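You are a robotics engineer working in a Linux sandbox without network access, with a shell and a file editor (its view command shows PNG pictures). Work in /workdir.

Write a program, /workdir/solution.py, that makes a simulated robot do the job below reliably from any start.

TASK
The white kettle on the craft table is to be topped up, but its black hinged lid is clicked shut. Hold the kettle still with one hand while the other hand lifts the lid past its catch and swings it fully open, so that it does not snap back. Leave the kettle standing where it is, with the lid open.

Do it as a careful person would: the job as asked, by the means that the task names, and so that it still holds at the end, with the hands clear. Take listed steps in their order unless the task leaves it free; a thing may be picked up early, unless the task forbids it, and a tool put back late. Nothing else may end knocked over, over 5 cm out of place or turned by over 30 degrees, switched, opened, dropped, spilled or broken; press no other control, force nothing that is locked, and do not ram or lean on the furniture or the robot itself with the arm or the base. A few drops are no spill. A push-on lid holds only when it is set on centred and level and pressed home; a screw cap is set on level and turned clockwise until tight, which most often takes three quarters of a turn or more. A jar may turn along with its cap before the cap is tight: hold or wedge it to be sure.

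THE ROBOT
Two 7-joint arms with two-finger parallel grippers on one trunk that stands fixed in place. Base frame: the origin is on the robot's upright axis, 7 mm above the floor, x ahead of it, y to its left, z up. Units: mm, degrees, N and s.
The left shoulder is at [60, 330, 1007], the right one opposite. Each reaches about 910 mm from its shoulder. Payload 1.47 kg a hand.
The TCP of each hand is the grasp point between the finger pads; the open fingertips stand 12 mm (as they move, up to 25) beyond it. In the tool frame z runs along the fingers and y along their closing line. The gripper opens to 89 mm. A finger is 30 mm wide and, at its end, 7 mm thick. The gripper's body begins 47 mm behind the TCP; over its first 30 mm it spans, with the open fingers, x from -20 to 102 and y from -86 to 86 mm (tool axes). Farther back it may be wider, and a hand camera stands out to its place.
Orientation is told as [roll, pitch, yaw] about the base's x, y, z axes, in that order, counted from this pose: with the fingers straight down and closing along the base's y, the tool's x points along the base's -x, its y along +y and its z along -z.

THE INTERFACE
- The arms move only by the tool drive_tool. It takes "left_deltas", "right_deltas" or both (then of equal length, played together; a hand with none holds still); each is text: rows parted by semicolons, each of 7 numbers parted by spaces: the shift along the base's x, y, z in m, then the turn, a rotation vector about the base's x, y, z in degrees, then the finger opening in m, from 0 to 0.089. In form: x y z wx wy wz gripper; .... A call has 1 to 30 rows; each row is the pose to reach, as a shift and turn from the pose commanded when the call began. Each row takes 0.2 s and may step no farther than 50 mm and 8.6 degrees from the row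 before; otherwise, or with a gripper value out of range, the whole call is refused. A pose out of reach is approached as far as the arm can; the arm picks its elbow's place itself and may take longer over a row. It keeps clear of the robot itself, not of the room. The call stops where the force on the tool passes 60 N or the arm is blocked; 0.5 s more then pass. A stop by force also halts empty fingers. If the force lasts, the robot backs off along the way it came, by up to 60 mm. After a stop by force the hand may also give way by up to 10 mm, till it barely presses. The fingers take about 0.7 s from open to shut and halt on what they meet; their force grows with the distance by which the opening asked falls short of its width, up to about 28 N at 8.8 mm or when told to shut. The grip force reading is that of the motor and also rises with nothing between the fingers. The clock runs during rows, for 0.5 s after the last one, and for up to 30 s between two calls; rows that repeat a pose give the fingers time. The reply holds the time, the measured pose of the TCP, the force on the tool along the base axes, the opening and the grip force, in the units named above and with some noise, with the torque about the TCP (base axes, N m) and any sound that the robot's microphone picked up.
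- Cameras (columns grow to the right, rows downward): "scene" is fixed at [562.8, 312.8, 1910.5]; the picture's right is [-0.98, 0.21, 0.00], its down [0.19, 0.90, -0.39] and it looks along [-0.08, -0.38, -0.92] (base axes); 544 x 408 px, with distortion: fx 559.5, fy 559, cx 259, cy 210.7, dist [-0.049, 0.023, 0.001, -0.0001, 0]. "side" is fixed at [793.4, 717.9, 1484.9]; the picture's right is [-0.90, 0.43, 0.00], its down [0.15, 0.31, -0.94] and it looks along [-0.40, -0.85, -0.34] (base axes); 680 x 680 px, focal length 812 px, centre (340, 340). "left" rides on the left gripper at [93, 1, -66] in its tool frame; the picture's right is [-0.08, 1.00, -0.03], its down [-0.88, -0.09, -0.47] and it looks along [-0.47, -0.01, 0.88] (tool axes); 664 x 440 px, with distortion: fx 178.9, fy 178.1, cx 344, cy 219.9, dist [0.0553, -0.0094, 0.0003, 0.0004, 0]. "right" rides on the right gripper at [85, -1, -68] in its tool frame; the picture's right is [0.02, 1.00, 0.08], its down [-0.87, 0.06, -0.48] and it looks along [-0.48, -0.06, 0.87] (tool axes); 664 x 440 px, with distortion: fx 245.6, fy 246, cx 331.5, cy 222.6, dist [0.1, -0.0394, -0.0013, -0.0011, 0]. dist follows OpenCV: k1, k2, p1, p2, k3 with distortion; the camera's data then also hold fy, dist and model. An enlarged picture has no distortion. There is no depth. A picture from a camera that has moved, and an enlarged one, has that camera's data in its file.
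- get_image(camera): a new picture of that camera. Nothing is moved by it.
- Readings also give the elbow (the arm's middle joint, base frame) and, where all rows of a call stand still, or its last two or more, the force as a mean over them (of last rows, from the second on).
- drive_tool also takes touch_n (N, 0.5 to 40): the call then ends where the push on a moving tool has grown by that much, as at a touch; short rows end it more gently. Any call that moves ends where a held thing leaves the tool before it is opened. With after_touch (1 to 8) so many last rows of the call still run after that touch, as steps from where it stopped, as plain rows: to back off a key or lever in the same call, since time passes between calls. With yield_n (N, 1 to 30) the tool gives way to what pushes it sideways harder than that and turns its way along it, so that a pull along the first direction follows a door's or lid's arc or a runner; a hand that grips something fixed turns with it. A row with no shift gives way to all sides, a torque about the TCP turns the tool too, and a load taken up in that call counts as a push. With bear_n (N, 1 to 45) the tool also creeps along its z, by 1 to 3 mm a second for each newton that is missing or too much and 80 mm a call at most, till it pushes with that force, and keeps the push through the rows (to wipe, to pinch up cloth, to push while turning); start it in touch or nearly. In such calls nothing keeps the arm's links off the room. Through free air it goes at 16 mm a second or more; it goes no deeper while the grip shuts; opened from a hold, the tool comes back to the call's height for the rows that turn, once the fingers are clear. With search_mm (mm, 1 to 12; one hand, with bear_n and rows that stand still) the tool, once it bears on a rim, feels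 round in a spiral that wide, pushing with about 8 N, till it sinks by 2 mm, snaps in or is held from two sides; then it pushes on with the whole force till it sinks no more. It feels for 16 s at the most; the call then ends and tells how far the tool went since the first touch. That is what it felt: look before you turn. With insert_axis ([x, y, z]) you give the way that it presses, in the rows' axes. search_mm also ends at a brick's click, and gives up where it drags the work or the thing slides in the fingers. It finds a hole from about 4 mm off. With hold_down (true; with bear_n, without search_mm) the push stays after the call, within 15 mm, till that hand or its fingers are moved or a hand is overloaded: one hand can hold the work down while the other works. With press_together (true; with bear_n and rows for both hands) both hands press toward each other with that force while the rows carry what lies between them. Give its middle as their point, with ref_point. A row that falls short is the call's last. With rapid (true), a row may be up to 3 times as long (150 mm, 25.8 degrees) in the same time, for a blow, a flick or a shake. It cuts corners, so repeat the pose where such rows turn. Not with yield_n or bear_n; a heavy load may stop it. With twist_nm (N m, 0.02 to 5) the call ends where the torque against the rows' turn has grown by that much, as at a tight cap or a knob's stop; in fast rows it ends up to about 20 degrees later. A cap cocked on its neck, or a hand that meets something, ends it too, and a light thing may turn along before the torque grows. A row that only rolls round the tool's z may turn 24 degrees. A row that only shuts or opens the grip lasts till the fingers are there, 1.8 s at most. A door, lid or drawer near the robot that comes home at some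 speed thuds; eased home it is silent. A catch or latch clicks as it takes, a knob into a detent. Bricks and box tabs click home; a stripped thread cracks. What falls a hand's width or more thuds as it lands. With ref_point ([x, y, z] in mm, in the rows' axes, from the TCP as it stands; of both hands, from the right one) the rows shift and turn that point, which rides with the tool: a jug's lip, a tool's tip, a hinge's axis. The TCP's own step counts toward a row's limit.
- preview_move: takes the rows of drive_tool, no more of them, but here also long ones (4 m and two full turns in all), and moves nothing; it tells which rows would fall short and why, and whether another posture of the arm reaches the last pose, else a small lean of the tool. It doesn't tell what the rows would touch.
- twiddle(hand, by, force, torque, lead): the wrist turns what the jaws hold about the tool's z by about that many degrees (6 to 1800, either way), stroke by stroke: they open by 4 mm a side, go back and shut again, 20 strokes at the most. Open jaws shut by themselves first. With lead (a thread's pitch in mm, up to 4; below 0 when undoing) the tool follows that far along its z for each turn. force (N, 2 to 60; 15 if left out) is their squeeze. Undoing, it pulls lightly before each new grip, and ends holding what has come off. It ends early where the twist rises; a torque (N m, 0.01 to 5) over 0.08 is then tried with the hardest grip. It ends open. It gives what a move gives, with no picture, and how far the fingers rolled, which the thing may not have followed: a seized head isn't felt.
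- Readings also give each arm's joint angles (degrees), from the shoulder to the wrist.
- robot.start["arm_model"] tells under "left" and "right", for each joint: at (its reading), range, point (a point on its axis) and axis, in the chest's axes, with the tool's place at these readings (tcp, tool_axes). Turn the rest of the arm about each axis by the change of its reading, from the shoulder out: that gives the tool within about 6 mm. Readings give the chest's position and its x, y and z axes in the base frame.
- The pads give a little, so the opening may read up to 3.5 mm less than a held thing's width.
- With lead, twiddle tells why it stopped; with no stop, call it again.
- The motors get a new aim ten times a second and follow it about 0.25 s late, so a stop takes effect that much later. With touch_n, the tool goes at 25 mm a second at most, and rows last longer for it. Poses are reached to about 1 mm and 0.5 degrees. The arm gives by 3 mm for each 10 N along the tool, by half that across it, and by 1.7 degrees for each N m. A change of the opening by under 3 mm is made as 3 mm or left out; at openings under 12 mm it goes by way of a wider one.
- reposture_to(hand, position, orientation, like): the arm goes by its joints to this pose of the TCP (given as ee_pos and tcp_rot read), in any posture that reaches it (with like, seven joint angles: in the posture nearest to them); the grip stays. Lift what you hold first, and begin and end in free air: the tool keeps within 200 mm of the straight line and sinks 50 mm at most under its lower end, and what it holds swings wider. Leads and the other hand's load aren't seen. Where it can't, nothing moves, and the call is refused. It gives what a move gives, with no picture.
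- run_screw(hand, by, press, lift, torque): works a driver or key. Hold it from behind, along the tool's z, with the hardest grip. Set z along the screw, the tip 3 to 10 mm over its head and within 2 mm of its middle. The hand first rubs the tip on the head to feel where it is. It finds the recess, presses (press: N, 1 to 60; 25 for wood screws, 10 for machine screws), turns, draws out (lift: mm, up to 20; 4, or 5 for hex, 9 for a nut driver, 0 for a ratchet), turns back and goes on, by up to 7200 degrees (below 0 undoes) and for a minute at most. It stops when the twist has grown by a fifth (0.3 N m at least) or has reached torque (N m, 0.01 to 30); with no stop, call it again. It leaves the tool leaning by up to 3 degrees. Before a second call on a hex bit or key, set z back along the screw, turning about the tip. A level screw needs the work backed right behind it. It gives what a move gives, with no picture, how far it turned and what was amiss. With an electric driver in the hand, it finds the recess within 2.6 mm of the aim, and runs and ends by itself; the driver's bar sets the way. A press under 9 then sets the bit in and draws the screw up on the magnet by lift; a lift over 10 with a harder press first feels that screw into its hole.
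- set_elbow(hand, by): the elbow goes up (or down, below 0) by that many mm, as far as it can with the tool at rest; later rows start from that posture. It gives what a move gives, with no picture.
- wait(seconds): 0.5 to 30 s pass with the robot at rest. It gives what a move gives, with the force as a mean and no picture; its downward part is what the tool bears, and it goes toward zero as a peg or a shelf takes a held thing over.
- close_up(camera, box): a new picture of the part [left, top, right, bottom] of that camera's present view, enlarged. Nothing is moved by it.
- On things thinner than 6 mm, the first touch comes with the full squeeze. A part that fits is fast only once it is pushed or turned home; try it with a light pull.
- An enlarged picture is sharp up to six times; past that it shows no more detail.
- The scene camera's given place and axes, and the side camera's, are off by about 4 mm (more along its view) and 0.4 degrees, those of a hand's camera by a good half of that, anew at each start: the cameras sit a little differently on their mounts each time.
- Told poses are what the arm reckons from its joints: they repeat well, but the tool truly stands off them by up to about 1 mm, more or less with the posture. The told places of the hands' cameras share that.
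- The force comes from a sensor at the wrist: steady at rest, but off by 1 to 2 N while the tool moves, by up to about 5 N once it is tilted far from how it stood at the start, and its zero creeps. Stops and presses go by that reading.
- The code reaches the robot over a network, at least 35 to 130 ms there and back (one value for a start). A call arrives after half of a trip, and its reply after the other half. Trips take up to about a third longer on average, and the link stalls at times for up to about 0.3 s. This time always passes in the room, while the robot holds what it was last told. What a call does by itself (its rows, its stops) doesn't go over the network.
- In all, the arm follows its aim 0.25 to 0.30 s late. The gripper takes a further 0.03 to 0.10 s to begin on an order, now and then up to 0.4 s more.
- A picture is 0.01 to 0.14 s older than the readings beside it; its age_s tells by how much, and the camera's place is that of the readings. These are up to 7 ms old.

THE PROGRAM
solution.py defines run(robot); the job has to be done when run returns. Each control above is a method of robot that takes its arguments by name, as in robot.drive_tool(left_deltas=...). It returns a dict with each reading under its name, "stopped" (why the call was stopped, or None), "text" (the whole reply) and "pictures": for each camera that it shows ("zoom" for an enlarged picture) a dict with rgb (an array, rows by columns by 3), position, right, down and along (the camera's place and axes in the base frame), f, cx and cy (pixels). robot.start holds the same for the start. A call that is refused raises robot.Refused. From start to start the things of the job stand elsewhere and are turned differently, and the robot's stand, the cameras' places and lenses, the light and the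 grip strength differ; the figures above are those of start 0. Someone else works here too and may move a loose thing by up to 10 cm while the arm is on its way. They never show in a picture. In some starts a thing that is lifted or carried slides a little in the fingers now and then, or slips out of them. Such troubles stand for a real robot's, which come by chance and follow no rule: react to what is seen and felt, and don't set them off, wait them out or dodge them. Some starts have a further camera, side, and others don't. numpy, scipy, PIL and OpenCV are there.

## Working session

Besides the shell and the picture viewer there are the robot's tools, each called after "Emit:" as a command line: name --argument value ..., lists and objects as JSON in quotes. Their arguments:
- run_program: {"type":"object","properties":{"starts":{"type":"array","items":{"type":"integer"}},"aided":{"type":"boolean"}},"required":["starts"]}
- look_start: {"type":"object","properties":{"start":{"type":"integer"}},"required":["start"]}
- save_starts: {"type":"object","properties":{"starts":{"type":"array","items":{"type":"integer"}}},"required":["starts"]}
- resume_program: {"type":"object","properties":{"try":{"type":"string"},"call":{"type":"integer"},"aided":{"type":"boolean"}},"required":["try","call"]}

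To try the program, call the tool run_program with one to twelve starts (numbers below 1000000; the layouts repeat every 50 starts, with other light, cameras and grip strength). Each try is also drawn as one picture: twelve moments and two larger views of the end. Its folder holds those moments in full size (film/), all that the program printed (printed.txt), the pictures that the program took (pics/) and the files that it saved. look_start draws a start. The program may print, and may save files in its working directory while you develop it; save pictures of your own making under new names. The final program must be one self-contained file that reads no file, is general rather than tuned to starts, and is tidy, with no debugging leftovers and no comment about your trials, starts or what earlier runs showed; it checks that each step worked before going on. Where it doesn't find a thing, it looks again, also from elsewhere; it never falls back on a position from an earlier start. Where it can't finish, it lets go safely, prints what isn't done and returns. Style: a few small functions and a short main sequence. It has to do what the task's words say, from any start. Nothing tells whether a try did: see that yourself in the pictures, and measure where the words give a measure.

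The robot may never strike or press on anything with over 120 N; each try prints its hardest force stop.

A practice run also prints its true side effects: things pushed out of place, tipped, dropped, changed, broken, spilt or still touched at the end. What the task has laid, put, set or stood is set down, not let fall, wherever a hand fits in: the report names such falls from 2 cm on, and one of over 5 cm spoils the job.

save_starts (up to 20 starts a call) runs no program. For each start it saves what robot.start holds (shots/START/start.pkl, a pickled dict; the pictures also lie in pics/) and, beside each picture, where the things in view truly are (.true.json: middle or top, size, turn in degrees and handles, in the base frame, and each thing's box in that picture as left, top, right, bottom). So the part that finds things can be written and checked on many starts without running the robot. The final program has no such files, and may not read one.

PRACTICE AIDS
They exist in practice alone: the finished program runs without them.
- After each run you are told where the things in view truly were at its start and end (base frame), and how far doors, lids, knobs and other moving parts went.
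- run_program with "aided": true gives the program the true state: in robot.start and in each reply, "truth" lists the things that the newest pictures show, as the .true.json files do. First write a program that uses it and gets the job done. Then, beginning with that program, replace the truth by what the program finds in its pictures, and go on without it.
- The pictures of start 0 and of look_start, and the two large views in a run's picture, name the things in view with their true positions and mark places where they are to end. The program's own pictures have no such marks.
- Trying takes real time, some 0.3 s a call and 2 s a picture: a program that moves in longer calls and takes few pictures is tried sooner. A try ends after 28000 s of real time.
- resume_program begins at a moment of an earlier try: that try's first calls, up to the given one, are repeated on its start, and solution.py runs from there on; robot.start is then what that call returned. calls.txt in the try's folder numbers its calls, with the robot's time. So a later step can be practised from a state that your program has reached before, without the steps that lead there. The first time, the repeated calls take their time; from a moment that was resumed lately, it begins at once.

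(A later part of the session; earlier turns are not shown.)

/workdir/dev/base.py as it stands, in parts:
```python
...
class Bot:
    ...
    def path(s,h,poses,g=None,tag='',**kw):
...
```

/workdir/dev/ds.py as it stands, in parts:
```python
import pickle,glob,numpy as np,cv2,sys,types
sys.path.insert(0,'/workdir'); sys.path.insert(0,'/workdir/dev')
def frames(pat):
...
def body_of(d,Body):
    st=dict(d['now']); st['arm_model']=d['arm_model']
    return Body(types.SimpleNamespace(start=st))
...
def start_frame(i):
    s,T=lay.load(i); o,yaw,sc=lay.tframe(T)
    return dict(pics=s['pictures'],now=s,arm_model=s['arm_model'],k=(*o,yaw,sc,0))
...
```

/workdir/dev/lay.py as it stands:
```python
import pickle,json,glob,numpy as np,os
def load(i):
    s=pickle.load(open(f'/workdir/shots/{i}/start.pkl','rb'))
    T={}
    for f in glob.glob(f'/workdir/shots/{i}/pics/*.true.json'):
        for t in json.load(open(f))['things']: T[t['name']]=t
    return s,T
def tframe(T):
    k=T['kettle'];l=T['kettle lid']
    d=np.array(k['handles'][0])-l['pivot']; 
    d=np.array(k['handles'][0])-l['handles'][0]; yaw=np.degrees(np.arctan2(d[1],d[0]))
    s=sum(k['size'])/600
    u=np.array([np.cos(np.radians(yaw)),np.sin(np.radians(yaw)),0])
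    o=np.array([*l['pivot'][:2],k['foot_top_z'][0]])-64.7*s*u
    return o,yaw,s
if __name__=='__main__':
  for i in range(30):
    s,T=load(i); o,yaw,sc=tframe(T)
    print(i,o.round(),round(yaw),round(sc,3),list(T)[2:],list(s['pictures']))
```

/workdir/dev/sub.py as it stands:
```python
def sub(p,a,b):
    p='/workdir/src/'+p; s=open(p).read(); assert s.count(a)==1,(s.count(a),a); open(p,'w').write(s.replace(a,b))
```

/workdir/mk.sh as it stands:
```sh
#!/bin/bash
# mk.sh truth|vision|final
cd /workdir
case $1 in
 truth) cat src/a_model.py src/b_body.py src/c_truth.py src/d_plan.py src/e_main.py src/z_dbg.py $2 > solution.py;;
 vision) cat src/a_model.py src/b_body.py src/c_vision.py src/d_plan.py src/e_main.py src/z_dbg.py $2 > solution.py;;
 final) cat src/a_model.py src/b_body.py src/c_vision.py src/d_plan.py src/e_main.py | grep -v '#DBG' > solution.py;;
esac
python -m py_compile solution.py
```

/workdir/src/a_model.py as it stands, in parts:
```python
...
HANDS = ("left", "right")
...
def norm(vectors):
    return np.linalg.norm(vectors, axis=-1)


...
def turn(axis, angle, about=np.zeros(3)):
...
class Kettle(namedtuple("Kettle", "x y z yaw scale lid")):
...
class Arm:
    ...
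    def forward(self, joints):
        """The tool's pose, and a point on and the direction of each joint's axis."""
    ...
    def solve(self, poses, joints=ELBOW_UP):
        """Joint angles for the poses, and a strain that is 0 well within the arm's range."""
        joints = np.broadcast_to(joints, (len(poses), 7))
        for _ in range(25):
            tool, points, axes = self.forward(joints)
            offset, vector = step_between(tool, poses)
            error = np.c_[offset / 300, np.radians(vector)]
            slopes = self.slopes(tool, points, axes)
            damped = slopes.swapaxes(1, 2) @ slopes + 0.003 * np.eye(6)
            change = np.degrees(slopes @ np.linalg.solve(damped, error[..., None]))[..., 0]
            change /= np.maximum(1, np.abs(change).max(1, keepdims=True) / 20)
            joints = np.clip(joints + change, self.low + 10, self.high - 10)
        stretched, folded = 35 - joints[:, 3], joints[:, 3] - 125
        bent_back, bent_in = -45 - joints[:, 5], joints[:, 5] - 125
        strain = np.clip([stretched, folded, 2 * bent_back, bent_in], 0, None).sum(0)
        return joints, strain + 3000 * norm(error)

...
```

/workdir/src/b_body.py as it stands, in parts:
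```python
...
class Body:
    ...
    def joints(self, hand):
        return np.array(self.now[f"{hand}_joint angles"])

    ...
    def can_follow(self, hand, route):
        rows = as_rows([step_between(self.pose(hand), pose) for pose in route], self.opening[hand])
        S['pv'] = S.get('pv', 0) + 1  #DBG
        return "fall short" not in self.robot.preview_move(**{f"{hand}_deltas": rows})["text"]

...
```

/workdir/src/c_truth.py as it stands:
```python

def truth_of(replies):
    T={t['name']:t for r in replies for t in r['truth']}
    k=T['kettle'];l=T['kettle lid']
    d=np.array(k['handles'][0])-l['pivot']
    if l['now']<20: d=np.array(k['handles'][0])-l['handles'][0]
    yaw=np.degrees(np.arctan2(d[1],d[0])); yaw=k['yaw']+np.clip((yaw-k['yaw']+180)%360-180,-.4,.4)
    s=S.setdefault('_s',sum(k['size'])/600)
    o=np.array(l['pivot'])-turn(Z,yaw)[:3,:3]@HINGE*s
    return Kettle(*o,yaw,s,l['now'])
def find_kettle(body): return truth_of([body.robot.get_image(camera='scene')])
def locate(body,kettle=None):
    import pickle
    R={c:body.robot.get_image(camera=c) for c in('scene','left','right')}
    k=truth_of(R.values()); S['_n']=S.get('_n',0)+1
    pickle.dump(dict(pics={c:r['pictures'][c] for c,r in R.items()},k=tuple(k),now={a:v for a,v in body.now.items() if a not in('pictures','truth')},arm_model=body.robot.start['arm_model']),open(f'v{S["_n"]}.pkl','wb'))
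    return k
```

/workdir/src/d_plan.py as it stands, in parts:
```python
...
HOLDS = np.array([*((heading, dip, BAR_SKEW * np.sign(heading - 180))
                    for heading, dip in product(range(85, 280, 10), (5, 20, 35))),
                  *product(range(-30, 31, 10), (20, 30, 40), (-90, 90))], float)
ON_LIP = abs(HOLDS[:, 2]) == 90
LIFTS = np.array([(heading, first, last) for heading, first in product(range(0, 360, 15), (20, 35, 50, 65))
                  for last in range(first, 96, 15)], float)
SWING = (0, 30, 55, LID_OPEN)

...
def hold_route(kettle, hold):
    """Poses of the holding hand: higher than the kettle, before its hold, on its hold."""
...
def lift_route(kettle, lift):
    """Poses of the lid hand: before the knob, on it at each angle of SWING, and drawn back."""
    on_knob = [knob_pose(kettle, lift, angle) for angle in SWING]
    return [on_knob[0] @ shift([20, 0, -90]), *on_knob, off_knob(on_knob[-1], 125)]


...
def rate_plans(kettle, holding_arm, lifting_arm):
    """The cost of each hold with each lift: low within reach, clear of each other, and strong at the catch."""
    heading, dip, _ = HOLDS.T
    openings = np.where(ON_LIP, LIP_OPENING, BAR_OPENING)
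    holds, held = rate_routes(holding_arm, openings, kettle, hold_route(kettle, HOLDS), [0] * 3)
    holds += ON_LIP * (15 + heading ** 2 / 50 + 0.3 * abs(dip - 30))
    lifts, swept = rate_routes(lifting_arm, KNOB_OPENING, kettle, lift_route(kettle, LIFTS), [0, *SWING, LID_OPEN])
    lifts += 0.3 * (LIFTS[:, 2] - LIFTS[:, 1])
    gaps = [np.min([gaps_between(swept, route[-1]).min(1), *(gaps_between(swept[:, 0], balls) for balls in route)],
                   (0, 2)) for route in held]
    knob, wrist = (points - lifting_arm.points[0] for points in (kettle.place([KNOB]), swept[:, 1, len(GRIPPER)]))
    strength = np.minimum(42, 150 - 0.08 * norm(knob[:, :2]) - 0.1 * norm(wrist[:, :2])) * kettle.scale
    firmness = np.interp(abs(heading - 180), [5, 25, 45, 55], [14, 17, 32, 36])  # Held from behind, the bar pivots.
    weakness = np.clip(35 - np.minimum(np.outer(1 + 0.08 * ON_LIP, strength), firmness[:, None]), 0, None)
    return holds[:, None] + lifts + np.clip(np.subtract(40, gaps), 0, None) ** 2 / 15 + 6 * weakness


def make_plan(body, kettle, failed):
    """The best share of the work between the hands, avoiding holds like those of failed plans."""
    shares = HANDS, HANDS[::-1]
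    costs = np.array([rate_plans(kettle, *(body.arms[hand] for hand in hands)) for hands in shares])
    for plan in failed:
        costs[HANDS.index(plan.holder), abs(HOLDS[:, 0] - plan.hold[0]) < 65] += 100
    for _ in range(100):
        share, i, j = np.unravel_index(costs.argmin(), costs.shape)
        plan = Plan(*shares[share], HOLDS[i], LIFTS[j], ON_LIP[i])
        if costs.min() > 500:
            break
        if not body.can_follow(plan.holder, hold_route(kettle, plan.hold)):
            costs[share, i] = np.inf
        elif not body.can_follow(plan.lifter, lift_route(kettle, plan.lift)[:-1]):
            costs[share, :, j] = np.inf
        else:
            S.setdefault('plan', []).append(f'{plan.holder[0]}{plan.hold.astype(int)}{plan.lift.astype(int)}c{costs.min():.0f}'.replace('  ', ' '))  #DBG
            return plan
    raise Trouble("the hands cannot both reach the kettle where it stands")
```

```bash
cd /workdir && python - <<'E'
import sys; sys.path.insert(0,'/workdir/dev')
from sub import sub
sub('d_plan.py','''        costs[HANDS.index(plan.holder), abs(HOLDS[:, 0] - plan.hold[0]) < 65] += 100
''','''        costs[HANDS.index(plan.holder)] += (abs(HOLDS - plan.hold) < [65, 1, 1]) @ [[80], [10], [30]]
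''')
sub('d_plan.py','''        if not body.can_follow(plan.holder, hold_route(kettle, plan.hold)):
''','''        with_margin = [pose @ turn(Z, roll) for pose in hold_route(kettle, plan.hold) for roll in (0, -10, 10)]
        if not body.can_follow(plan.holder, with_margin):
''')
E
./mk.sh vision; cat > dev/sweep.py <<'E'
from ds import *
from multiprocessing import Pool
d=start_frame(0); b=body_of(d,V.Body)
def one(k):
    k=V.Kettle(*k,0); C=np.array([V.rate_plans(k,*(b.arms[h] for h in hs)) for hs in (V.HANDS,V.HANDS[::-1])])
    s,i,j=np.unravel_index(C.argmin(),C.shape); return C.min(),k,s,i,j
if __name__=='__main__':
    rng=np.random.default_rng(0); K=[]
    for _ in range(int(sys.argv[1])):
        s=rng.uniform(.88,1.02); K.append((rng.uniform(575,755),rng.uniform(-250,270),906*s+rng.uniform(-11,11),rng.uniform(-180,180),s))
    with Pool(2) as p: R=p.map(one,K)
    pickle.dump([(r[0],tuple(r[1])) for r in R],open('/tmp/sweep.pkl','wb'))
    R.sort(key=lambda r:-r[0]); print(np.percentile([r[0] for r in R],[50,75,90,95]))
    for c,k,s,i,j in R[:16]: print(round(c),np.int_(k[:4]),round(k.scale,2),'lr'[s],V.HOLDS[i].astype(int),V.LIFTS[j].astype(int))
E
cd dev; python - <<'E'
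from lay import *
print([(*np.int_(o[:2]).tolist(),round(y)) for o,y,s in sorted((tframe(load(i)[1]) for i in range(30)),key=lambda a:a[1])])
E
time OMP_NUM_THREADS=1 OPENBLAS_NUM_THREADS=1 python sweep.py 240
```

```text
[(668, 245, -177), (712, -234, -173), (678, 75, -156), (634, -103, -127), (664, 79, -111), (644, -185, -109), (666, 103, -104), (733, -166, -91), (730, -116, -88), (744, -165, -86), (620, -90, -69), (703, -145, -39), (601, -89, -34), (650, -157, -33), (630, 160, -25), (657, -197, -22), (642, 22, -17), (585, 116, 6), (616, 234, 43), (588, -11, 70), (605, 101, 79), (638, -81, 90), (583, -48, 94), (593, 260, 101), (676, 212, 108), (664, -6, 121), (704, -184, 138), (688, -135, 155), (701, 19, 167), (671, -174, 177)]
[ 23.1  39.3  73.3 738. ]
1975 [741 -21 887   0] 0.97 r [ 20  30 -90] [300  20  20]
1391 [707 197 816   3] 0.89 r [ 30  20 -90] [300  20  20]
1242 [686 267 861 -14] 0.94 l [-20  40 -90] [120  20  20]
1062 [633 266 851  -5] 0.93 l [-20  20 -90] [75 20 20]
1056 [719 -44 923 -15] 1.01 l [-20  30 -90] [90 20 20]
1029 [ 641 -226  892    8] 0.97 r [20 20 90] [285  20  20]
1022 [ 645 -179  889    9] 0.98 r [20 20 90] [285  20  20]
969 [685 -81 898  -5] 0.99 l [-20  20 -90] [90 20 20]
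908 [621 202 809  -5] 0.9 l [20 20 90] [90 20 20]
882 [691 222 915 -25] 1.02 l [-20  30 -90] [105  20  20]
752 [ 730 -109  834   24] 0.92 r [20 20 90] [285  20  20]
743 [717  39 903  20] 1.0 r [ 20  30 -90] [255  20  20]
738 [623 198 844   3] 0.92 r [ 20  30 -90] [255  20  20]
661 [ 679 -229  915   24] 1.01 r [20 30 90] [255  20  20]
494 [610 255 889  11] 0.98 r [ 20  30 -90] [255  20  20]
313 [577 123 901   0] 1.0 l [20 30 90] [105  20  20]
real	6m57.873s
user	12m24.923s
sys	1m18.679s
```

```bash
cd /workdir/dev && cat > sweep2.py <<'E'
from sweep import *
V.LIFTS=np.array([(h,f,l) for h in (*range(15,121,15),*range(240,346,15)) for f in (5,20,35) for l in (-12,-5,5,20) if l>-10 or abs(h-180)>125],float)
if __name__=='__main__':
    K=[k[:5] for c,k in sorted(pickle.load(open('/tmp/sweep.pkl','rb')))[::-1] if c>100]
    with Pool(2) as p: R=p.map(one,K)
    for c,k,s,i,j in R:
        arm=b.arms[V.HANDS[1-s]]; q=arm.ELBOW_UP; st=[]
        for pose in V.lift_route(k,V.LIFTS[j]): q,x=arm.solve(pose[None],q); st.append((int(x[0]),int(q[0,3])))
        print(round(c),np.int_(k[:4]),'lr'[s],V.HOLDS[i].astype(int),V.LIFTS[j].astype(int),st[-2:])
E
OMP_NUM_THREADS=1 OPENBLAS_NUM_THREADS=1 python sweep2.py; python - <<'E'
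from sweep import *
a=b.arms['right']; print(a.points,a.tool[:3,3])
for j4 in (10,15,20,25,30,35,45):
    t,p,_=a.forward(np.array([[0,0,0,j4,0,0,0.]])); print(j4,V.norm(p[0,4]-p[0,1]).round(1),end='; ')
E
```

```text
719 [741 -21 887   0] r [10 40 90] [315   5 -12] [(497, 38), (267, 11)]
99 [707 197 816   3] r [ 20  20 -90] [270   5  -5] [(0, 50), (0, 54)]
382 [686 267 861 -14] r [ 30  20 -90] [ 15  35 -12] [(0, 41), (27, 22)]
84 [633 266 851  -5] r [ 20  20 -90] [270  35  -5] [(0, 54), (5, 29)]
39 [719 -44 923 -15] l [-20  30 -90] [105   5   5] [(5, 29), (0, 61)]
117 [ 641 -226  892    8] r [20 20 90] [270   5  -5] [(0, 44), (0, 85)]
71 [ 645 -179  889    9] r [-20  30 -90] [255   5   5] [(0, 36), (0, 74)]
58 [685 -81 898  -5] l [-20  30  90] [105   5   5] [(22, 20), (0, 40)]
67 [621 202 809  -5] r [ 20  30 -90] [255   5  -5] [(0, 68), (0, 59)]
103 [691 222 915 -25] l [-20  30 -90] [105   5   5] [(19, 19), (0, 83)]
90 [ 730 -109  834   24] r [20 30 90] [255   5   5] [(0, 50), (0, 85)]
33 [717  39 903  20] r [ 20  30 -90] [255  20   5] [(0, 55), (0, 77)]
43 [623 198 844   3] r [ 20  30 -90] [255  20   5] [(0, 64), (0, 54)]
83 [ 679 -229  915   24] r [20 30 90] [255   5   5] [(2, 32), (0, 85)]
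37 [610 255 889  11] r [ 20  30 -90] [255  35   5] [(0, 72), (0, 66)]
9 [577 123 901   0] r [ 95   5 -36] [270  35   5] [(0, 71), (0, 65)]
13 [597 104 892  -2] r [ 95   5 -36] [255  35   5] [(0, 63), (0, 58)]
101 [ 742 -146  823   35] l [265  20  36] [315  35 -12] [(0, 42), (0, 60)]
7 [735 197 850 -44] r [105  20 -36] [45 35 -5] [(0, 49), (0, 60)]
-9 [ 739 -170  832   52] l [235   5  36] [300  35   5] [(0, 52), (0, 64)]
36 [726 102 884  27] r [20 30 90] [255  20   5] [(0, 67), (0, 86)]
[[  60.2 -330.1 1006.8]
 [  60.2 -330.1 1006.8]
 [  23.6 -359.6 1296. ]
 [  61.6 -324.4 1304.4]
 [ 250.7 -146.7 1541. ]
 [ 250.7 -146.7 1541. ]
 [ 306.3  -94.8 1444.1]] [ 306.3  -94.8 1294.3]
10 644.7; 15 647.3; 20 648.6; 25 648.7; 30 647.6; 35 645.2; 45 636.9; 
```

```bash
cd /workdir && python - <<'E'
import sys; sys.path.insert(0,'/workdir/dev')
from sub import sub
sub('d_plan.py','''LIFTS = np.array([(heading, first, last) for heading, first in product(range(0, 360, 15), (20, 35, 50, 65))
                  for last in range(first, 96, 15)], float)
''','''LIFTS = np.array([(heading, first, last) for heading, first in product(range(0, 360, 15), range(5, 66, 15))
                  for last in (-5, *range(5, 96, 15)) if -30 <= last - first <= 60], float)
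''')
sub('d_plan.py','''    lifts += 0.3 * (LIFTS[:, 2] - LIFTS[:, 1])
''','''    lifts += 0.3 * abs(LIFTS[:, 2] - LIFTS[:, 1]) + np.clip(20 - LIFTS[:, 1:], 0, None).sum(1) * 0.7
    if 'FORCE' in globals(): lifts += 200 * ~FORCE(*LIFTS.T)  #DBG
''')
sub('a_model.py','35 - joints[:, 3]','45 - joints[:, 3]')
E
echo 'FORCE=lambda h,f,l:(f==5)&(l==-5)' > dev/t3.py; ./mk.sh vision dev/t3.py && echo ok
```

```text
ok
```

Emit:
run_program --starts '[53,69,70,50,66]' --aided true

```text
start 53: the program ran to its end; ended at 821 s after 602 calls; force stops 0; side effects: none; picture: runs/033_start53/film.png
truly, at the start (base frame, mm): kettle middle [726.0, -165.0, 920.0], turned -39.0 degrees; kettle lid middle [706.0, -148.0, 1016.0], turned to -0.0 degrees (shut 0.0, open 82.0)
truly, at the end (base frame, mm): kettle middle [721.0, -164.0, 920.0], turned -41.0 degrees; kettle lid middle [701.0, -146.0, 1019.0], turned to 3.0 degrees (shut 0.0, open 82.0); kettle switch middle [678.0, -248.0, 848.0], turned to 0.0 degrees (shut 0.0, open 14.0); dark blue felt squeegee middle [898.0, -238.0, 829.0], turned -92.0 degrees; round paint brush middle [969.0, -156.0, 834.0], turned -10.0 degrees; wide flat glue brush middle [913.0, 65.0, 833.0], turned 46.0 degrees
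truly, parts that move: kettle lid turns from 0 (shut) to 82 (open) degrees: -0 at the start, -0 to 82 on the way, 3 at the end; kettle switch turns from 0 (shut) to 14 (open) degrees: 0 at the start, 0 to 0 on the way, 0 at the end; heat tool switch slides from 0 (shut) to 9 (open) mm: 0 at the start, 0 to 0 on the way, 0 at the end
This attempt failed: the lid is not fully open
This attempt failed: the lid is not fully open
This attempt failed: the lid is not fully open
This attempt failed: the lid is not fully open
This attempt failed: the lid is not fully open
Not done: the kettle's lid was not seen to be fully open.
{'see': [84, 84, 78, 77, 83, 84, 85, 85, 82, 80, 78, 76, 79, 81, 85, 83, 77, 76, 83, 83, 85, 85, 85, 82, 78, 81, 84, 84, 85, 85, 80, 77, 81, 85, 83], 'pv': 10, 'plan': ['l[-20 30 90][105  5 -5]c97', 'l[-20 20 -90][105  5 -5]c180', 'l[10 40 90][105  5 -5]c294', 'l[-20 30 -90][105  5 -5]c377', 'l[-20 20 90][105  5 -5]c490'], 'w': [10.8, 22.4, 22.4, 22.4, 8.4, 22.4, 22.4, 22.4, 12.3, 22.4, 22.4, 22.4, 10.8, 22.4, 22.4, 22.4, 8.4, 22.4, 22.4, 22.4], 'touch': -2.3, 'str': 42, 'tau': 0.61, 'stop': 78, 'lid': 0.0}

start 69: the program ran to its end; ended at 440 s after 325 calls; force stops 0; side effects: none; picture: runs/033_start69/film.png
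truly, at the start (base frame, mm): kettle middle [689.0, -211.0, 1015.0], turned -21.0 degrees; kettle lid middle [661.0, -199.0, 1122.0], turned to -0.0 degrees (shut 0.0, open 82.0)
truly, at the end (base frame, mm): kettle middle [688.0, -213.0, 1015.0], turned -22.0 degrees; kettle lid middle [710.0, -221.0, 1184.0], turned to 82.0 degrees (shut 0.0, open 82.0); kettle switch middle [673.0, -318.0, 934.0], turned to 0.0 degrees (shut 0.0, open 14.0); dark blue felt squeegee middle [904.0, -356.0, 914.0], turned -130.0 degrees
truly, parts that move: kettle lid turns from 0 (shut) to 82 (open) degrees: -0 at the start, -0 to 82 on the way, 82 at the end; kettle switch turns from 0 (shut) to 14 (open) degrees: -0 at the start, -0 to -0 on the way, 0 at the end
This attempt failed: the lid is not fully open
This attempt failed: the lid is not fully open
The kettle stands with its lid fully open.
{'see': [82, 83, 80, 80, 73, 73, 81, 82, 83, 80, 81, 80, 81, 82, 83, 83, 82, 71, 80, 83, 80], 'pv': 6, 'plan': ['l[-20 30 90][105  5 -5]c115', 'l[ 10 40 -90][120  5 -5]c198', 'l[-20 20 90][90 5 -5]c312'], 'w': [12.0, 25.2, 25.2, 25.2, 8.7, 25.2, 25.2, 25.2, 8.4, 25.2, 25.2], 'touch': -3.1, 'str': 37, 'tau': 1.85, 'stop': 85, 'lid': 82.5, '!!': 1}

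start 70: the program ran to its end; ended at 450 s after 292 calls; force stops 0; side effects: none; picture: runs/033_start70/film.png
truly, at the start (base frame, mm): kettle middle [675.0, 13.0, 1009.0], turned -17.0 degrees; kettle lid middle [647.0, 22.0, 1116.0], turned to -0.0 degrees (shut 0.0, open 82.0)
truly, at the end (base frame, mm): kettle middle [676.0, 12.0, 1009.0], turned -16.0 degrees; kettle lid middle [648.0, 21.0, 1119.0], turned to 2.7 degrees (shut 0.0, open 82.0); kettle switch middle [672.0, -94.0, 928.0], turned to 0.0 degrees (shut 0.0, open 14.0)
truly, parts that move: kettle lid turns from 0 (shut) to 82 (open) degrees: -0 at the start, -0 to 82 on the way, 2.7 at the end; kettle switch turns from 0 (shut) to 14 (open) degrees: -0 at the start, -0 to -0 on the way, 0 at the end
This attempt failed: the lid is not fully open
This attempt failed: the lid is not fully open
This attempt failed: the left hand's fingers missed their hold
This attempt failed: the left hand's fingers missed their hold
This attempt failed: the hands cannot both reach the kettle where it stands
Not done: the kettle's lid was not seen to be fully open.
{'see': [83, 83, 74, 77, 80, 84, 85, 78, 83, 75, 77, 78, 77, 77, 69, 49, 55, 72, 55, 55, 80, 84], 'pv': 8, 'plan': ['l[20 30 90][105  5 -5]c117', 'l[ 10 40 -90][120  5 -5]c199', 'l[-20 20 -90][105  5 -5]c298', 'l[20 30 90][105  5 -5]c383'], 'w': [10.8, 25.3, 25.3, 25.3, 8.8, 25.3, 25.3, 25.3, 0.0, 0.0], 'touch': -5.6, 'str': 39, 'tau': 1.32, 'stop': 80, 'lid': 0.0, '!!': 1}

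start 50: the program ran to its end; ended at 89 s after 67 calls; force stops 0; side effects: none; picture: runs/033_start50/film.png
truly, at the start (base frame, mm): kettle middle [618.0, 120.0, 998.0], turned 6.0 degrees; kettle lid middle [589.0, 118.0, 1104.0], turned to -0.0 degrees (shut 0.0, open 82.0)
truly, at the end (base frame, mm): kettle middle [620.0, 121.0, 998.0], turned 6.0 degrees; kettle lid middle [643.0, 124.0, 1165.0], turned to 82.0 degrees (shut 0.0, open 82.0); wide flat glue brush middle [833.0, 229.0, 902.0], turned 6.0 degrees; kettle switch middle [656.0, 23.0, 919.0], turned to 0.0 degrees (shut 0.0, open 14.0)
truly, parts that move: kettle lid turns from 0 (shut) to 82 (open) degrees: -0 at the start, -0 to 82 on the way, 82 at the end; kettle switch turns from 0 (shut) to 14 (open) degrees: -0 at the start, -0 to -0 on the way, 0 at the end
The kettle stands with its lid fully open.
{'see': [81, 80, 75, 71, 69, 81], 'pv': 2, 'plan': ['l[265  5 36][60 5 -5]c50'], 'w': [46.0, 24.8], 'touch': -7.5, 'str': 37, 'tau': 2.45, 'stop': 80, 'lid': 78.7}

start 66: the program ran to its end; ended at 832 s after 603 calls; force stops 0; side effects: none; picture: runs/033_start66/film.png
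truly, at the start (base frame, mm): kettle middle [627.0, -107.0, 927.0], turned -33.0 degrees; kettle lid middle [605.0, -91.0, 1024.0], turned to -0.0 degrees (shut 0.0, open 82.0)
truly, at the end (base frame, mm): kettle middle [623.0, -107.0, 927.0], turned -35.0 degrees; kettle lid middle [601.0, -91.0, 1027.0], turned to 3.0 degrees (shut 0.0, open 82.0); kettle switch middle [588.0, -195.0, 855.0], turned to 0.0 degrees (shut 0.0, open 14.0); dark blue felt squeegee middle [880.0, -179.0, 836.0], turned -152.0 degrees; round paint brush middle [918.0, -105.0, 840.0], turned -11.0 degrees
truly, parts that move: kettle lid turns from 0 (shut) to 82 (open) degrees: -0 at the start, -0 to 82 on the way, 3 at the end; kettle switch turns from 0 (shut) to 14 (open) degrees: -0 at the start, -0 to -0 on the way, 0 at the end
This attempt failed: the lid is not fully open
This attempt failed: the lid is not fully open
This attempt failed: the lid is not fully open
This attempt failed: the lid is not fully open
This attempt failed: the lid is not fully open
Not done: the kettle's lid was not seen to be fully open.
{'see': [83, 85, 85, 81, 80, 79, 83, 84, 86, 84, 83, 82, 87, 84, 85, 85, 85, 85, 82, 84, 84, 88, 85, 85, 81, 81, 79, 81, 86, 84, 85, 83, 83, 82, 82], 'pv': 10, 'plan': ['l[-20 20 -90][105  5 -5]c101', 'l[20 30 90][105  5 -5]c186', 'l[10 40 90][105  5 -5]c300', 'l[-20 20 -90][105  5 -5]c381', 'l[-10 30 -90][105  5 -5]c492'], 'w': [8.7, 22.8, 22.4, 22.4, 11.0, 22.8, 22.4, 22.4, 13.3, 22.8, 22.4, 22.4, 8.7, 22.4, 22.4, 22.4, 11.0, 22.8, 22.4, 22.4], 'touch': -2.3, 'str': 43, 'tau': 1.57, 'stop': 78, 'lid': 0.0}
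```

```bash
cd /workdir && cat mk.sh && wc -l src/*.py && cat src/e_main.py && cat src/d_plan.py
```

```text
#!/bin/bash
# mk.sh truth|vision|final
cd /workdir
case $1 in
 truth) cat src/a_model.py src/b_body.py src/c_truth.py src/d_plan.py src/e_main.py src/z_dbg.py $2 > solution.py;;
 vision) cat src/a_model.py src/b_body.py src/c_vision.py src/d_plan.py src/e_main.py src/z_dbg.py $2 > solution.py;;
 final) cat src/a_model.py src/b_body.py src/c_vision.py src/d_plan.py src/e_main.py | grep -v '#DBG' > solution.py;;
esac
python -m py_compile solution.py
  240 src/a_model.py
  118 src/b_body.py
   18 src/c_truth.py
  187 src/c_vision.py
   98 src/d_plan.py
  211 src/e_main.py
   18 src/z_dbg.py
  890 total

# ---------------------------------------------------------------- the job

def face(body, target):
    """Bring both hands to where their cameras see the target from two sides."""
    inward, dip = np.array(list(product(range(0, 61, 10), range(10, 51, 10)))).T
    for hand, side in zip(HANDS, (-1, 1)):
        way = target - body.arms[hand].points[0]
        heading = np.degrees(np.arctan2(way[1], way[0])) + side * inward
        poses = shift(target) @ pointing(heading, dip) @ shift([50, 0, -260])
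        joints, strain = body.arms[hand].solve(poses)
        order = np.argsort(0.3 * strain + 0.2 * abs(inward - 40) + 0.3 * abs(dip - 26))
        if not any(body.take_posture(hand, poses[i], joints[i]) for i in order[:6]):
            raise Trouble(f"the {hand} hand cannot face the kettle")


def survey(body, eyes):
    """Find the kettle, if need be by looking along the table, and measure it from nearby."""
    kettle, height = eyes.find(), max(body.pose(hand)[2, 3] for hand in HANDS)
    for side in (0, 200, -200):
        if not kettle:
            face(body, np.array([620, side, height - 150]))
            kettle = eyes.find()
    if not kettle:
        raise Trouble("the kettle is not to be seen")
    face(body, kettle.place([150 * Z])[0])
    return eyes.confirm()


def feel_way(body, hand, pose):
    body.move({hand: pose}, rest=2, stride=4, touch_n=3)
    if body.miss(hand, pose) > 5:
        raise Trouble(f"the {hand} hand met something on its way")


def grip(body, hand, least, most):
    body.set_fingers(hand, 0)
    log('grip', hand, body.width(hand), body.now[hand + '_grasp_force'], body.force(hand) @ body.pose(hand)[:3, :3])  #DBG
    S.setdefault('w', []).append(body.width(hand))  #DBG
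    body.ease(hand)
    if not least < body.width(hand) < most:
        raise Trouble(f"the {hand} hand's fingers missed their hold")


def check_grips(body, plan):
    if body.width(plan.holder) < 2:
        raise Trouble("the holding hand lost the kettle")
    if body.width(plan.lifter) < 15:
        raise Slipped("the knob slipped out of the fingers")


@contextmanager
def holding(body, eyes, kettle, plan):
    """Hold the kettle; afterwards, whatever happened, let go of it and draw back."""
    hand, opening = plan.holder, LIP_OPENING if plan.on_lip else BAR_OPENING
    body.opening = {hand: opening, plan.lifter: KNOB_OPENING}
    above, before, _ = hold_route(kettle, plan.hold)
    body.go({hand: above, plan.lifter: lift_route(kettle, plan.lift)[0]})
    try:
        body.go({hand: before})
        kettle = eyes.confirm()
        feel_way(body, hand, hold_pose(kettle, plan.hold))
        grip(body, hand, *((3, 22) if plan.on_lip else (28, 62)))
        yield eyes.confirm()
    finally:
        if not body.opening[hand]:
            body.ease(hand)
            body.set_fingers(hand, opening)
        if body.move({hand: before}):
            body.move({hand: above})


def take_knob(body, kettle, plan):
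    """Grip the knob as deeply as the lid allows; return the kettle where the hand has felt it."""
    hand = plan.lifter
    over, under = (knob_pose(kettle, plan.lift, kettle.lid, above) for above in (7, -10))
    body.go({hand: over @ shift(-40 * Z)})
    if kettle.lid < 20:
        body.brace(hand, plan.holder, over, pull_way(kettle, plan))
        feel_way(body, hand, over)
        body.move({hand: under}, stride=0.7, touch_n=2.5)
        S['touch'] = round(body.pose(hand)[2, 3] - under[2, 3] - 10, 1)  #DBG
        body.move({hand: shift(2 * Z) @ body.pose(hand)}, rest=2)
    else:
        feel_way(body, hand, knob_pose(kettle, plan.lift, kettle.lid, 3))
    grip(body, hand, 17, 30)
    S['str'] = round(body.arms[hand].strength(body.joints(hand)[None], pull_way(kettle, plan))[0])  #DBG
    return kettle.shifted(step_between(knob_pose(kettle, plan.lift, kettle.lid), body.sent[hand])[0])


def pull_way(kettle, plan):
    """A pull that leans toward the hinge has more leverage, but would tip a kettle held by its handle."""
    return Z + 0.25 * plan.on_lip * kettle.axes[:, 0]


def lid_felt(body, kettle, hand):
    """The lid's angle as the hand on the knob has it, and the force with which that hand opens it."""
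    hinge = kettle.place([HINGE])[0]
    radius = apply(body.pose(hand), KNOB_IN_TOOL[None])[0] - hinge
    (x, _, z), (shut_x, _, shut_z) = radius @ kettle.axes, KNOB - HINGE
    angle = np.degrees(np.arctan2(z, -x) - np.arctan2(shut_z, -shut_x))
    return angle, body.moment(hand, hinge) @ kettle.axes[:, 1] / norm(radius)


def unlatch(body, kettle, plan):
    """Pull harder step by step till the catch gives, while the holder bears against the pull."""
    on_knob, on_hold = body.sent[plan.lifter], body.sent[plan.holder]
    pull, press, roll, lean = np.zeros(3), np.zeros(3), 0, 0
    for lift in np.arange(5, 48, 2.5):
        force = lift * pull_way(kettle, plan) - 2 * max(lean - 5, 0) * kettle.axes[:, 0]
        pull += np.clip(0.45 * (force - body.force(plan.lifter)), -3, 3)
        press += np.clip(0.45 * (0.25 * lift * Z - force - body.force(plan.holder)), -3, 3)
        roll -= 0 if plan.on_lip else np.clip(0.5 + 0.4 * lean, 0, 1.2)
        if max(norm(pull), norm(press)) > 33:
            break
        body.move({plan.lifter: shift(pull) @ on_knob,
                   plan.holder: shift(press) @ turn(kettle.axes[:, 1], roll, on_hold[:3, 3]) @ on_hold})
        check_grips(body, plan)
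        angle, push = lid_felt(body, kettle, plan.lifter)
        lean = (body.pose(plan.lifter) - on_knob - body.pose(plan.holder) + on_hold)[:3, 3] @ kettle.axes[:, 0]
        log(' u', pull @ kettle.axes, f'{roll:.1f}', (step_between(on_knob, body.pose(plan.lifter))[0] @ kettle.axes)[::2], body.force(plan.lifter) @ kettle.axes, f'ang {angle:.1f} push {push:.1f} H', (press @ kettle.axes)[::2], (step_between(on_hold, body.pose(plan.holder))[0] @ kettle.axes)[::2], body.force(plan.holder) @ kettle.axes, body.width(plan.lifter), body.width(plan.holder))  #DBG
        S['tau'] = round(max(S.get('tau', 0), push * 0.082 * kettle.scale), 2)  #DBG
        if body.miss(plan.holder, on_hold) > 12:
            break
        if angle > kettle.lid + 6 and push < 0.15 * lift + 2.5:
            return
        if angle > kettle.lid + 8.5:  # The knob rises under load, so it is the whole kettle that tips.
            break
    body.move({plan.lifter: on_knob, plan.holder: on_hold}, stride=4)
    raise Trouble("the catch did not give with this hold")


def swing_open(body, kettle, plan, on_hold):
    """Carry the knob round the hinge until the lid rests against its stop."""
    first = lid_felt(body, kettle, plan.lifter)[0]
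    give, free = np.zeros(3), np.inf
    for angle in np.r_[np.arange(first + 5, 70, 12), np.arange(max(74, first), 98, 2)]:
        goal = shift(give) @ knob_pose(kettle, plan.lift, angle)
        body.move({plan.lifter: goal, plan.holder: shift(-2 * Z) @ on_hold}, rest=2)
        check_grips(body, plan)
        push = lid_felt(body, kettle, plan.lifter)[1]
        log(' s', round(angle), f'{push:.1f}', body.force(plan.lifter) @ (kettle.frame @ turn(Y, angle + 17.6))[:3, :3], give, body.force(plan.holder) @ kettle.axes, body.width(plan.lifter))  #DBG
        if push > free + 3:
            S['stop'] = round(angle)  #DBG
            body.move({plan.lifter: shift(give) @ knob_pose(kettle, plan.lift, angle - 2)})
            return
        if angle >= 74:
            free = min(free, push)
        radial = (kettle.frame @ turn(Y, angle))[:3, :3] @ (KNOB - HINGE) / norm(KNOB - HINGE)
        strain = body.force(plan.lifter) @ radial
        give -= 0.4 * (strain - np.clip(strain, -3, 3)) * radial
    raise Trouble("the lid's stop was not felt")


def leave_knob(body, kettle, plan):
    """Let go of the knob and draw back; return the lid's angle at which that was."""
    hand, angle = plan.lifter, kettle.lid
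    if not body.opening[hand]:
        angle = np.clip(lid_felt(body, kettle, hand)[0], 0, LID_OPEN)
        body.set_fingers(hand, KNOB_OPENING)
    body.go({hand: body.pose(hand) @ shift(-30 * Z)})
    body.move({hand: off_knob(knob_pose(kettle, plan.lift, angle), 125)})
    return angle


def open_lid(body, eyes, kettle, plan):
    """Work on the lid until the cameras see it stay fully open with the hand off it."""
    on_hold = body.sent[plan.holder]
    for _ in range(3):
        try:
            felt = take_knob(body, kettle, plan)
            if kettle.lid < 20:
                unlatch(body, felt, plan)
            swing_open(body, felt, plan, on_hold)
        except Slipped as slip:
            print("Trying again:", slip)
        finally:
            body.move({plan.holder: on_hold})
            left_at = leave_knob(body, kettle, plan)
        kettle = eyes.confirm()
        S['lid'] = round(kettle.lid, 1)  #DBG
        if kettle.is_open:
            return kettle
        for angle in np.linspace(left_at, kettle.lid, 4)[1:]:
            body.go({plan.lifter: off_knob(knob_pose(kettle, plan.lift, angle, 20), 90)})
    raise Trouble("the lid is not fully open")


def run(robot):
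    body = Body(robot)
    eyes, failed = Eyes(body), []
    for attempt in range(5):
        plan = None
        try:
            if attempt:
                body.go_home()
            kettle = survey(body, eyes)
            if not kettle.is_open:
                plan = make_plan(body, kettle, failed)
                with holding(body, eyes, kettle, plan) as kettle:
                    kettle = open_lid(body, eyes, kettle, plan)
            if eyes.confirm().is_open:
                print("The kettle stands with its lid fully open.")
                done()  #DBG
                return
        except (Trouble, robot.Refused) as trouble:
            print("This attempt failed:", trouble)
            if plan and not isinstance(trouble, Moved):
                failed.append(plan)
    print("Not done: the kettle's lid was not seen to be fully open.")
    done()  #DBG

# ---------------------------------------------------------------- planning

Plan = namedtuple("Plan", "holder lifter hold lift on_lip")

# Holds are heading, dip and roll in the kettle's axes; lifts are heading, first and last dip in the lid's.
HOLDS = np.array([*((heading, dip, BAR_SKEW * np.sign(heading - 180))
                    for heading, dip in product(range(85, 280, 10), (5, 20, 35))),
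                  *product(range(-30, 31, 10), (20, 30, 40), (-90, 90))], float)
ON_LIP = abs(HOLDS[:, 2]) == 90
LIFTS = np.array([(heading, first, last) for heading, first in product(range(0, 360, 15), range(5, 66, 15))
                  for last in (-5, *range(5, 96, 15)) if -30 <= last - first <= 60], float)
SWING = (0, 30, 55, LID_OPEN)


def hold_pose(kettle, hold):
    """The pose on the handle's bar or, with the tool rolled on its side, on the spout's lip."""
    heading, dip, roll = np.transpose(hold)
    part = np.where((abs(roll) == 90)[..., None], LIP + 4 * Z, BAR)
    return kettle.frame @ shift(part * kettle.scale) @ pointing(heading, dip) @ turn(Z, roll) @ shift(-4 * Z)


def knob_pose(kettle, lift, angle, above=0):
    """The pose on the knob at this angle of the lid; the knob may swivel between the pads."""
    heading, first_dip, last_dip = np.transpose(lift)
    dip = first_dip + (last_dip - first_dip) * np.clip((angle - 10) / 60, 0, 1)
    lid = kettle.frame @ turn(Y, angle, HINGE * kettle.scale)
    return lid @ shift(KNOB * kettle.scale + above * Z) @ pointing(heading, dip) @ shift(-KNOB_IN_TOOL)


def off_knob(pose, distance):
    return pose @ shift(-distance * (Z + 0.2 * X))


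def hold_route(kettle, hold):
    """Poses of the holding hand: higher than the kettle, before its hold, on its hold."""
    pose = hold_pose(kettle, hold)
    before = pose @ shift(-100 * Z)
    above = before.copy()
    above[..., 2, 3] = kettle.z + 300 * kettle.scale
    return [above, before, pose]


def lift_route(kettle, lift):
    """Poses of the lid hand: before the knob, on it at each angle of SWING, and drawn back."""
    on_knob = [knob_pose(kettle, lift, angle) for angle in SWING]
    return [on_knob[0] @ shift([20, 0, -90]), *on_knob, off_knob(on_knob[-1], 125)]


def rate_routes(arm, opening, kettle, route, lid_angles):
    """The cost of each candidate's route, and the balls that its arm fills along it."""
    joints, worst, filled = arm.ELBOW_UP, 0, []
    for poses, angle in zip(route, lid_angles):
        joints, strain = arm.solve(poses, joints)
        filled.append(arm.balls(joints, opening))
        room = (kettle._replace(lid=angle).distance(filled[-1]) - RADII)[:, :-3].min(1)
        worst = np.maximum(worst, strain + np.clip(12 - room, 0, None) ** 2)
    return worst, np.stack(filled, 1)


def rate_plans(kettle, holding_arm, lifting_arm):
    """The cost of each hold with each lift: low within reach, clear of each other, and strong at the catch."""
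    heading, dip, _ = HOLDS.T
    openings = np.where(ON_LIP, LIP_OPENING, BAR_OPENING)
    holds, held = rate_routes(holding_arm, openings, kettle, hold_route(kettle, HOLDS), [0] * 3)
    holds += ON_LIP * (15 + heading ** 2 / 50 + 0.3 * abs(dip - 30))
    lifts, swept = rate_routes(lifting_arm, KNOB_OPENING, kettle, lift_route(kettle, LIFTS), [0, *SWING, LID_OPEN])
    lifts += 0.3 * abs(LIFTS[:, 2] - LIFTS[:, 1]) + np.clip(20 - LIFTS[:, 1:], 0, None).sum(1) * 0.7
    if 'FORCE' in globals(): lifts += 200 * ~FORCE(*LIFTS.T)  #DBG
    gaps = [np.min([gaps_between(swept, route[-1]).min(1), *(gaps_between(swept[:, 0], balls) for balls in route)],
                   (0, 2)) for route in held]
    knob, wrist = (points - lifting_arm.points[0] for points in (kettle.place([KNOB]), swept[:, 1, len(GRIPPER)]))
    strength = np.minimum(42, 150 - 0.08 * norm(knob[:, :2]) - 0.1 * norm(wrist[:, :2])) * kettle.scale
    firmness = np.interp(abs(heading - 180), [5, 25, 45, 55], [14, 17, 32, 36])  # Held from behind, the bar pivots.
    weakness = np.clip(35 - np.minimum(np.outer(1 + 0.08 * ON_LIP, strength), firmness[:, None]), 0, None)
    return holds[:, None] + lifts + np.clip(np.subtract(40, gaps), 0, None) ** 2 / 15 + 6 * weakness


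def make_plan(body, kettle, failed):
    """The best share of the work between the hands, avoiding holds like those of failed plans."""
    shares = HANDS, HANDS[::-1]
    costs = np.array([rate_plans(kettle, *(body.arms[hand] for hand in hands)) for hands in shares])
    for plan in failed:
        costs[HANDS.index(plan.holder)] += (abs(HOLDS - plan.hold) < [65, 1, 1]) @ [[80], [10], [30]]
    for _ in range(100):
        share, i, j = np.unravel_index(costs.argmin(), costs.shape)
        plan = Plan(*shares[share], HOLDS[i], LIFTS[j], ON_LIP[i])
        if costs.min() > 500:
            break
        with_margin = [pose @ turn(Z, roll) for pose in hold_route(kettle, plan.hold) for roll in (0, -10, 10)]
        if not body.can_follow(plan.holder, with_margin):
            costs[share, i] = np.inf
        elif not body.can_follow(plan.lifter, lift_route(kettle, plan.lift)[:-1]):
            costs[share, :, j] = np.inf
        else:
            S.setdefault('plan', []).append(f'{plan.holder[0]}{plan.hold.astype(int)}{plan.lift.astype(int)}c{costs.min():.0f}'.replace('  ', ' '))  #DBG
            return plan
    raise Trouble("the hands cannot both reach the kettle where it stands")
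```

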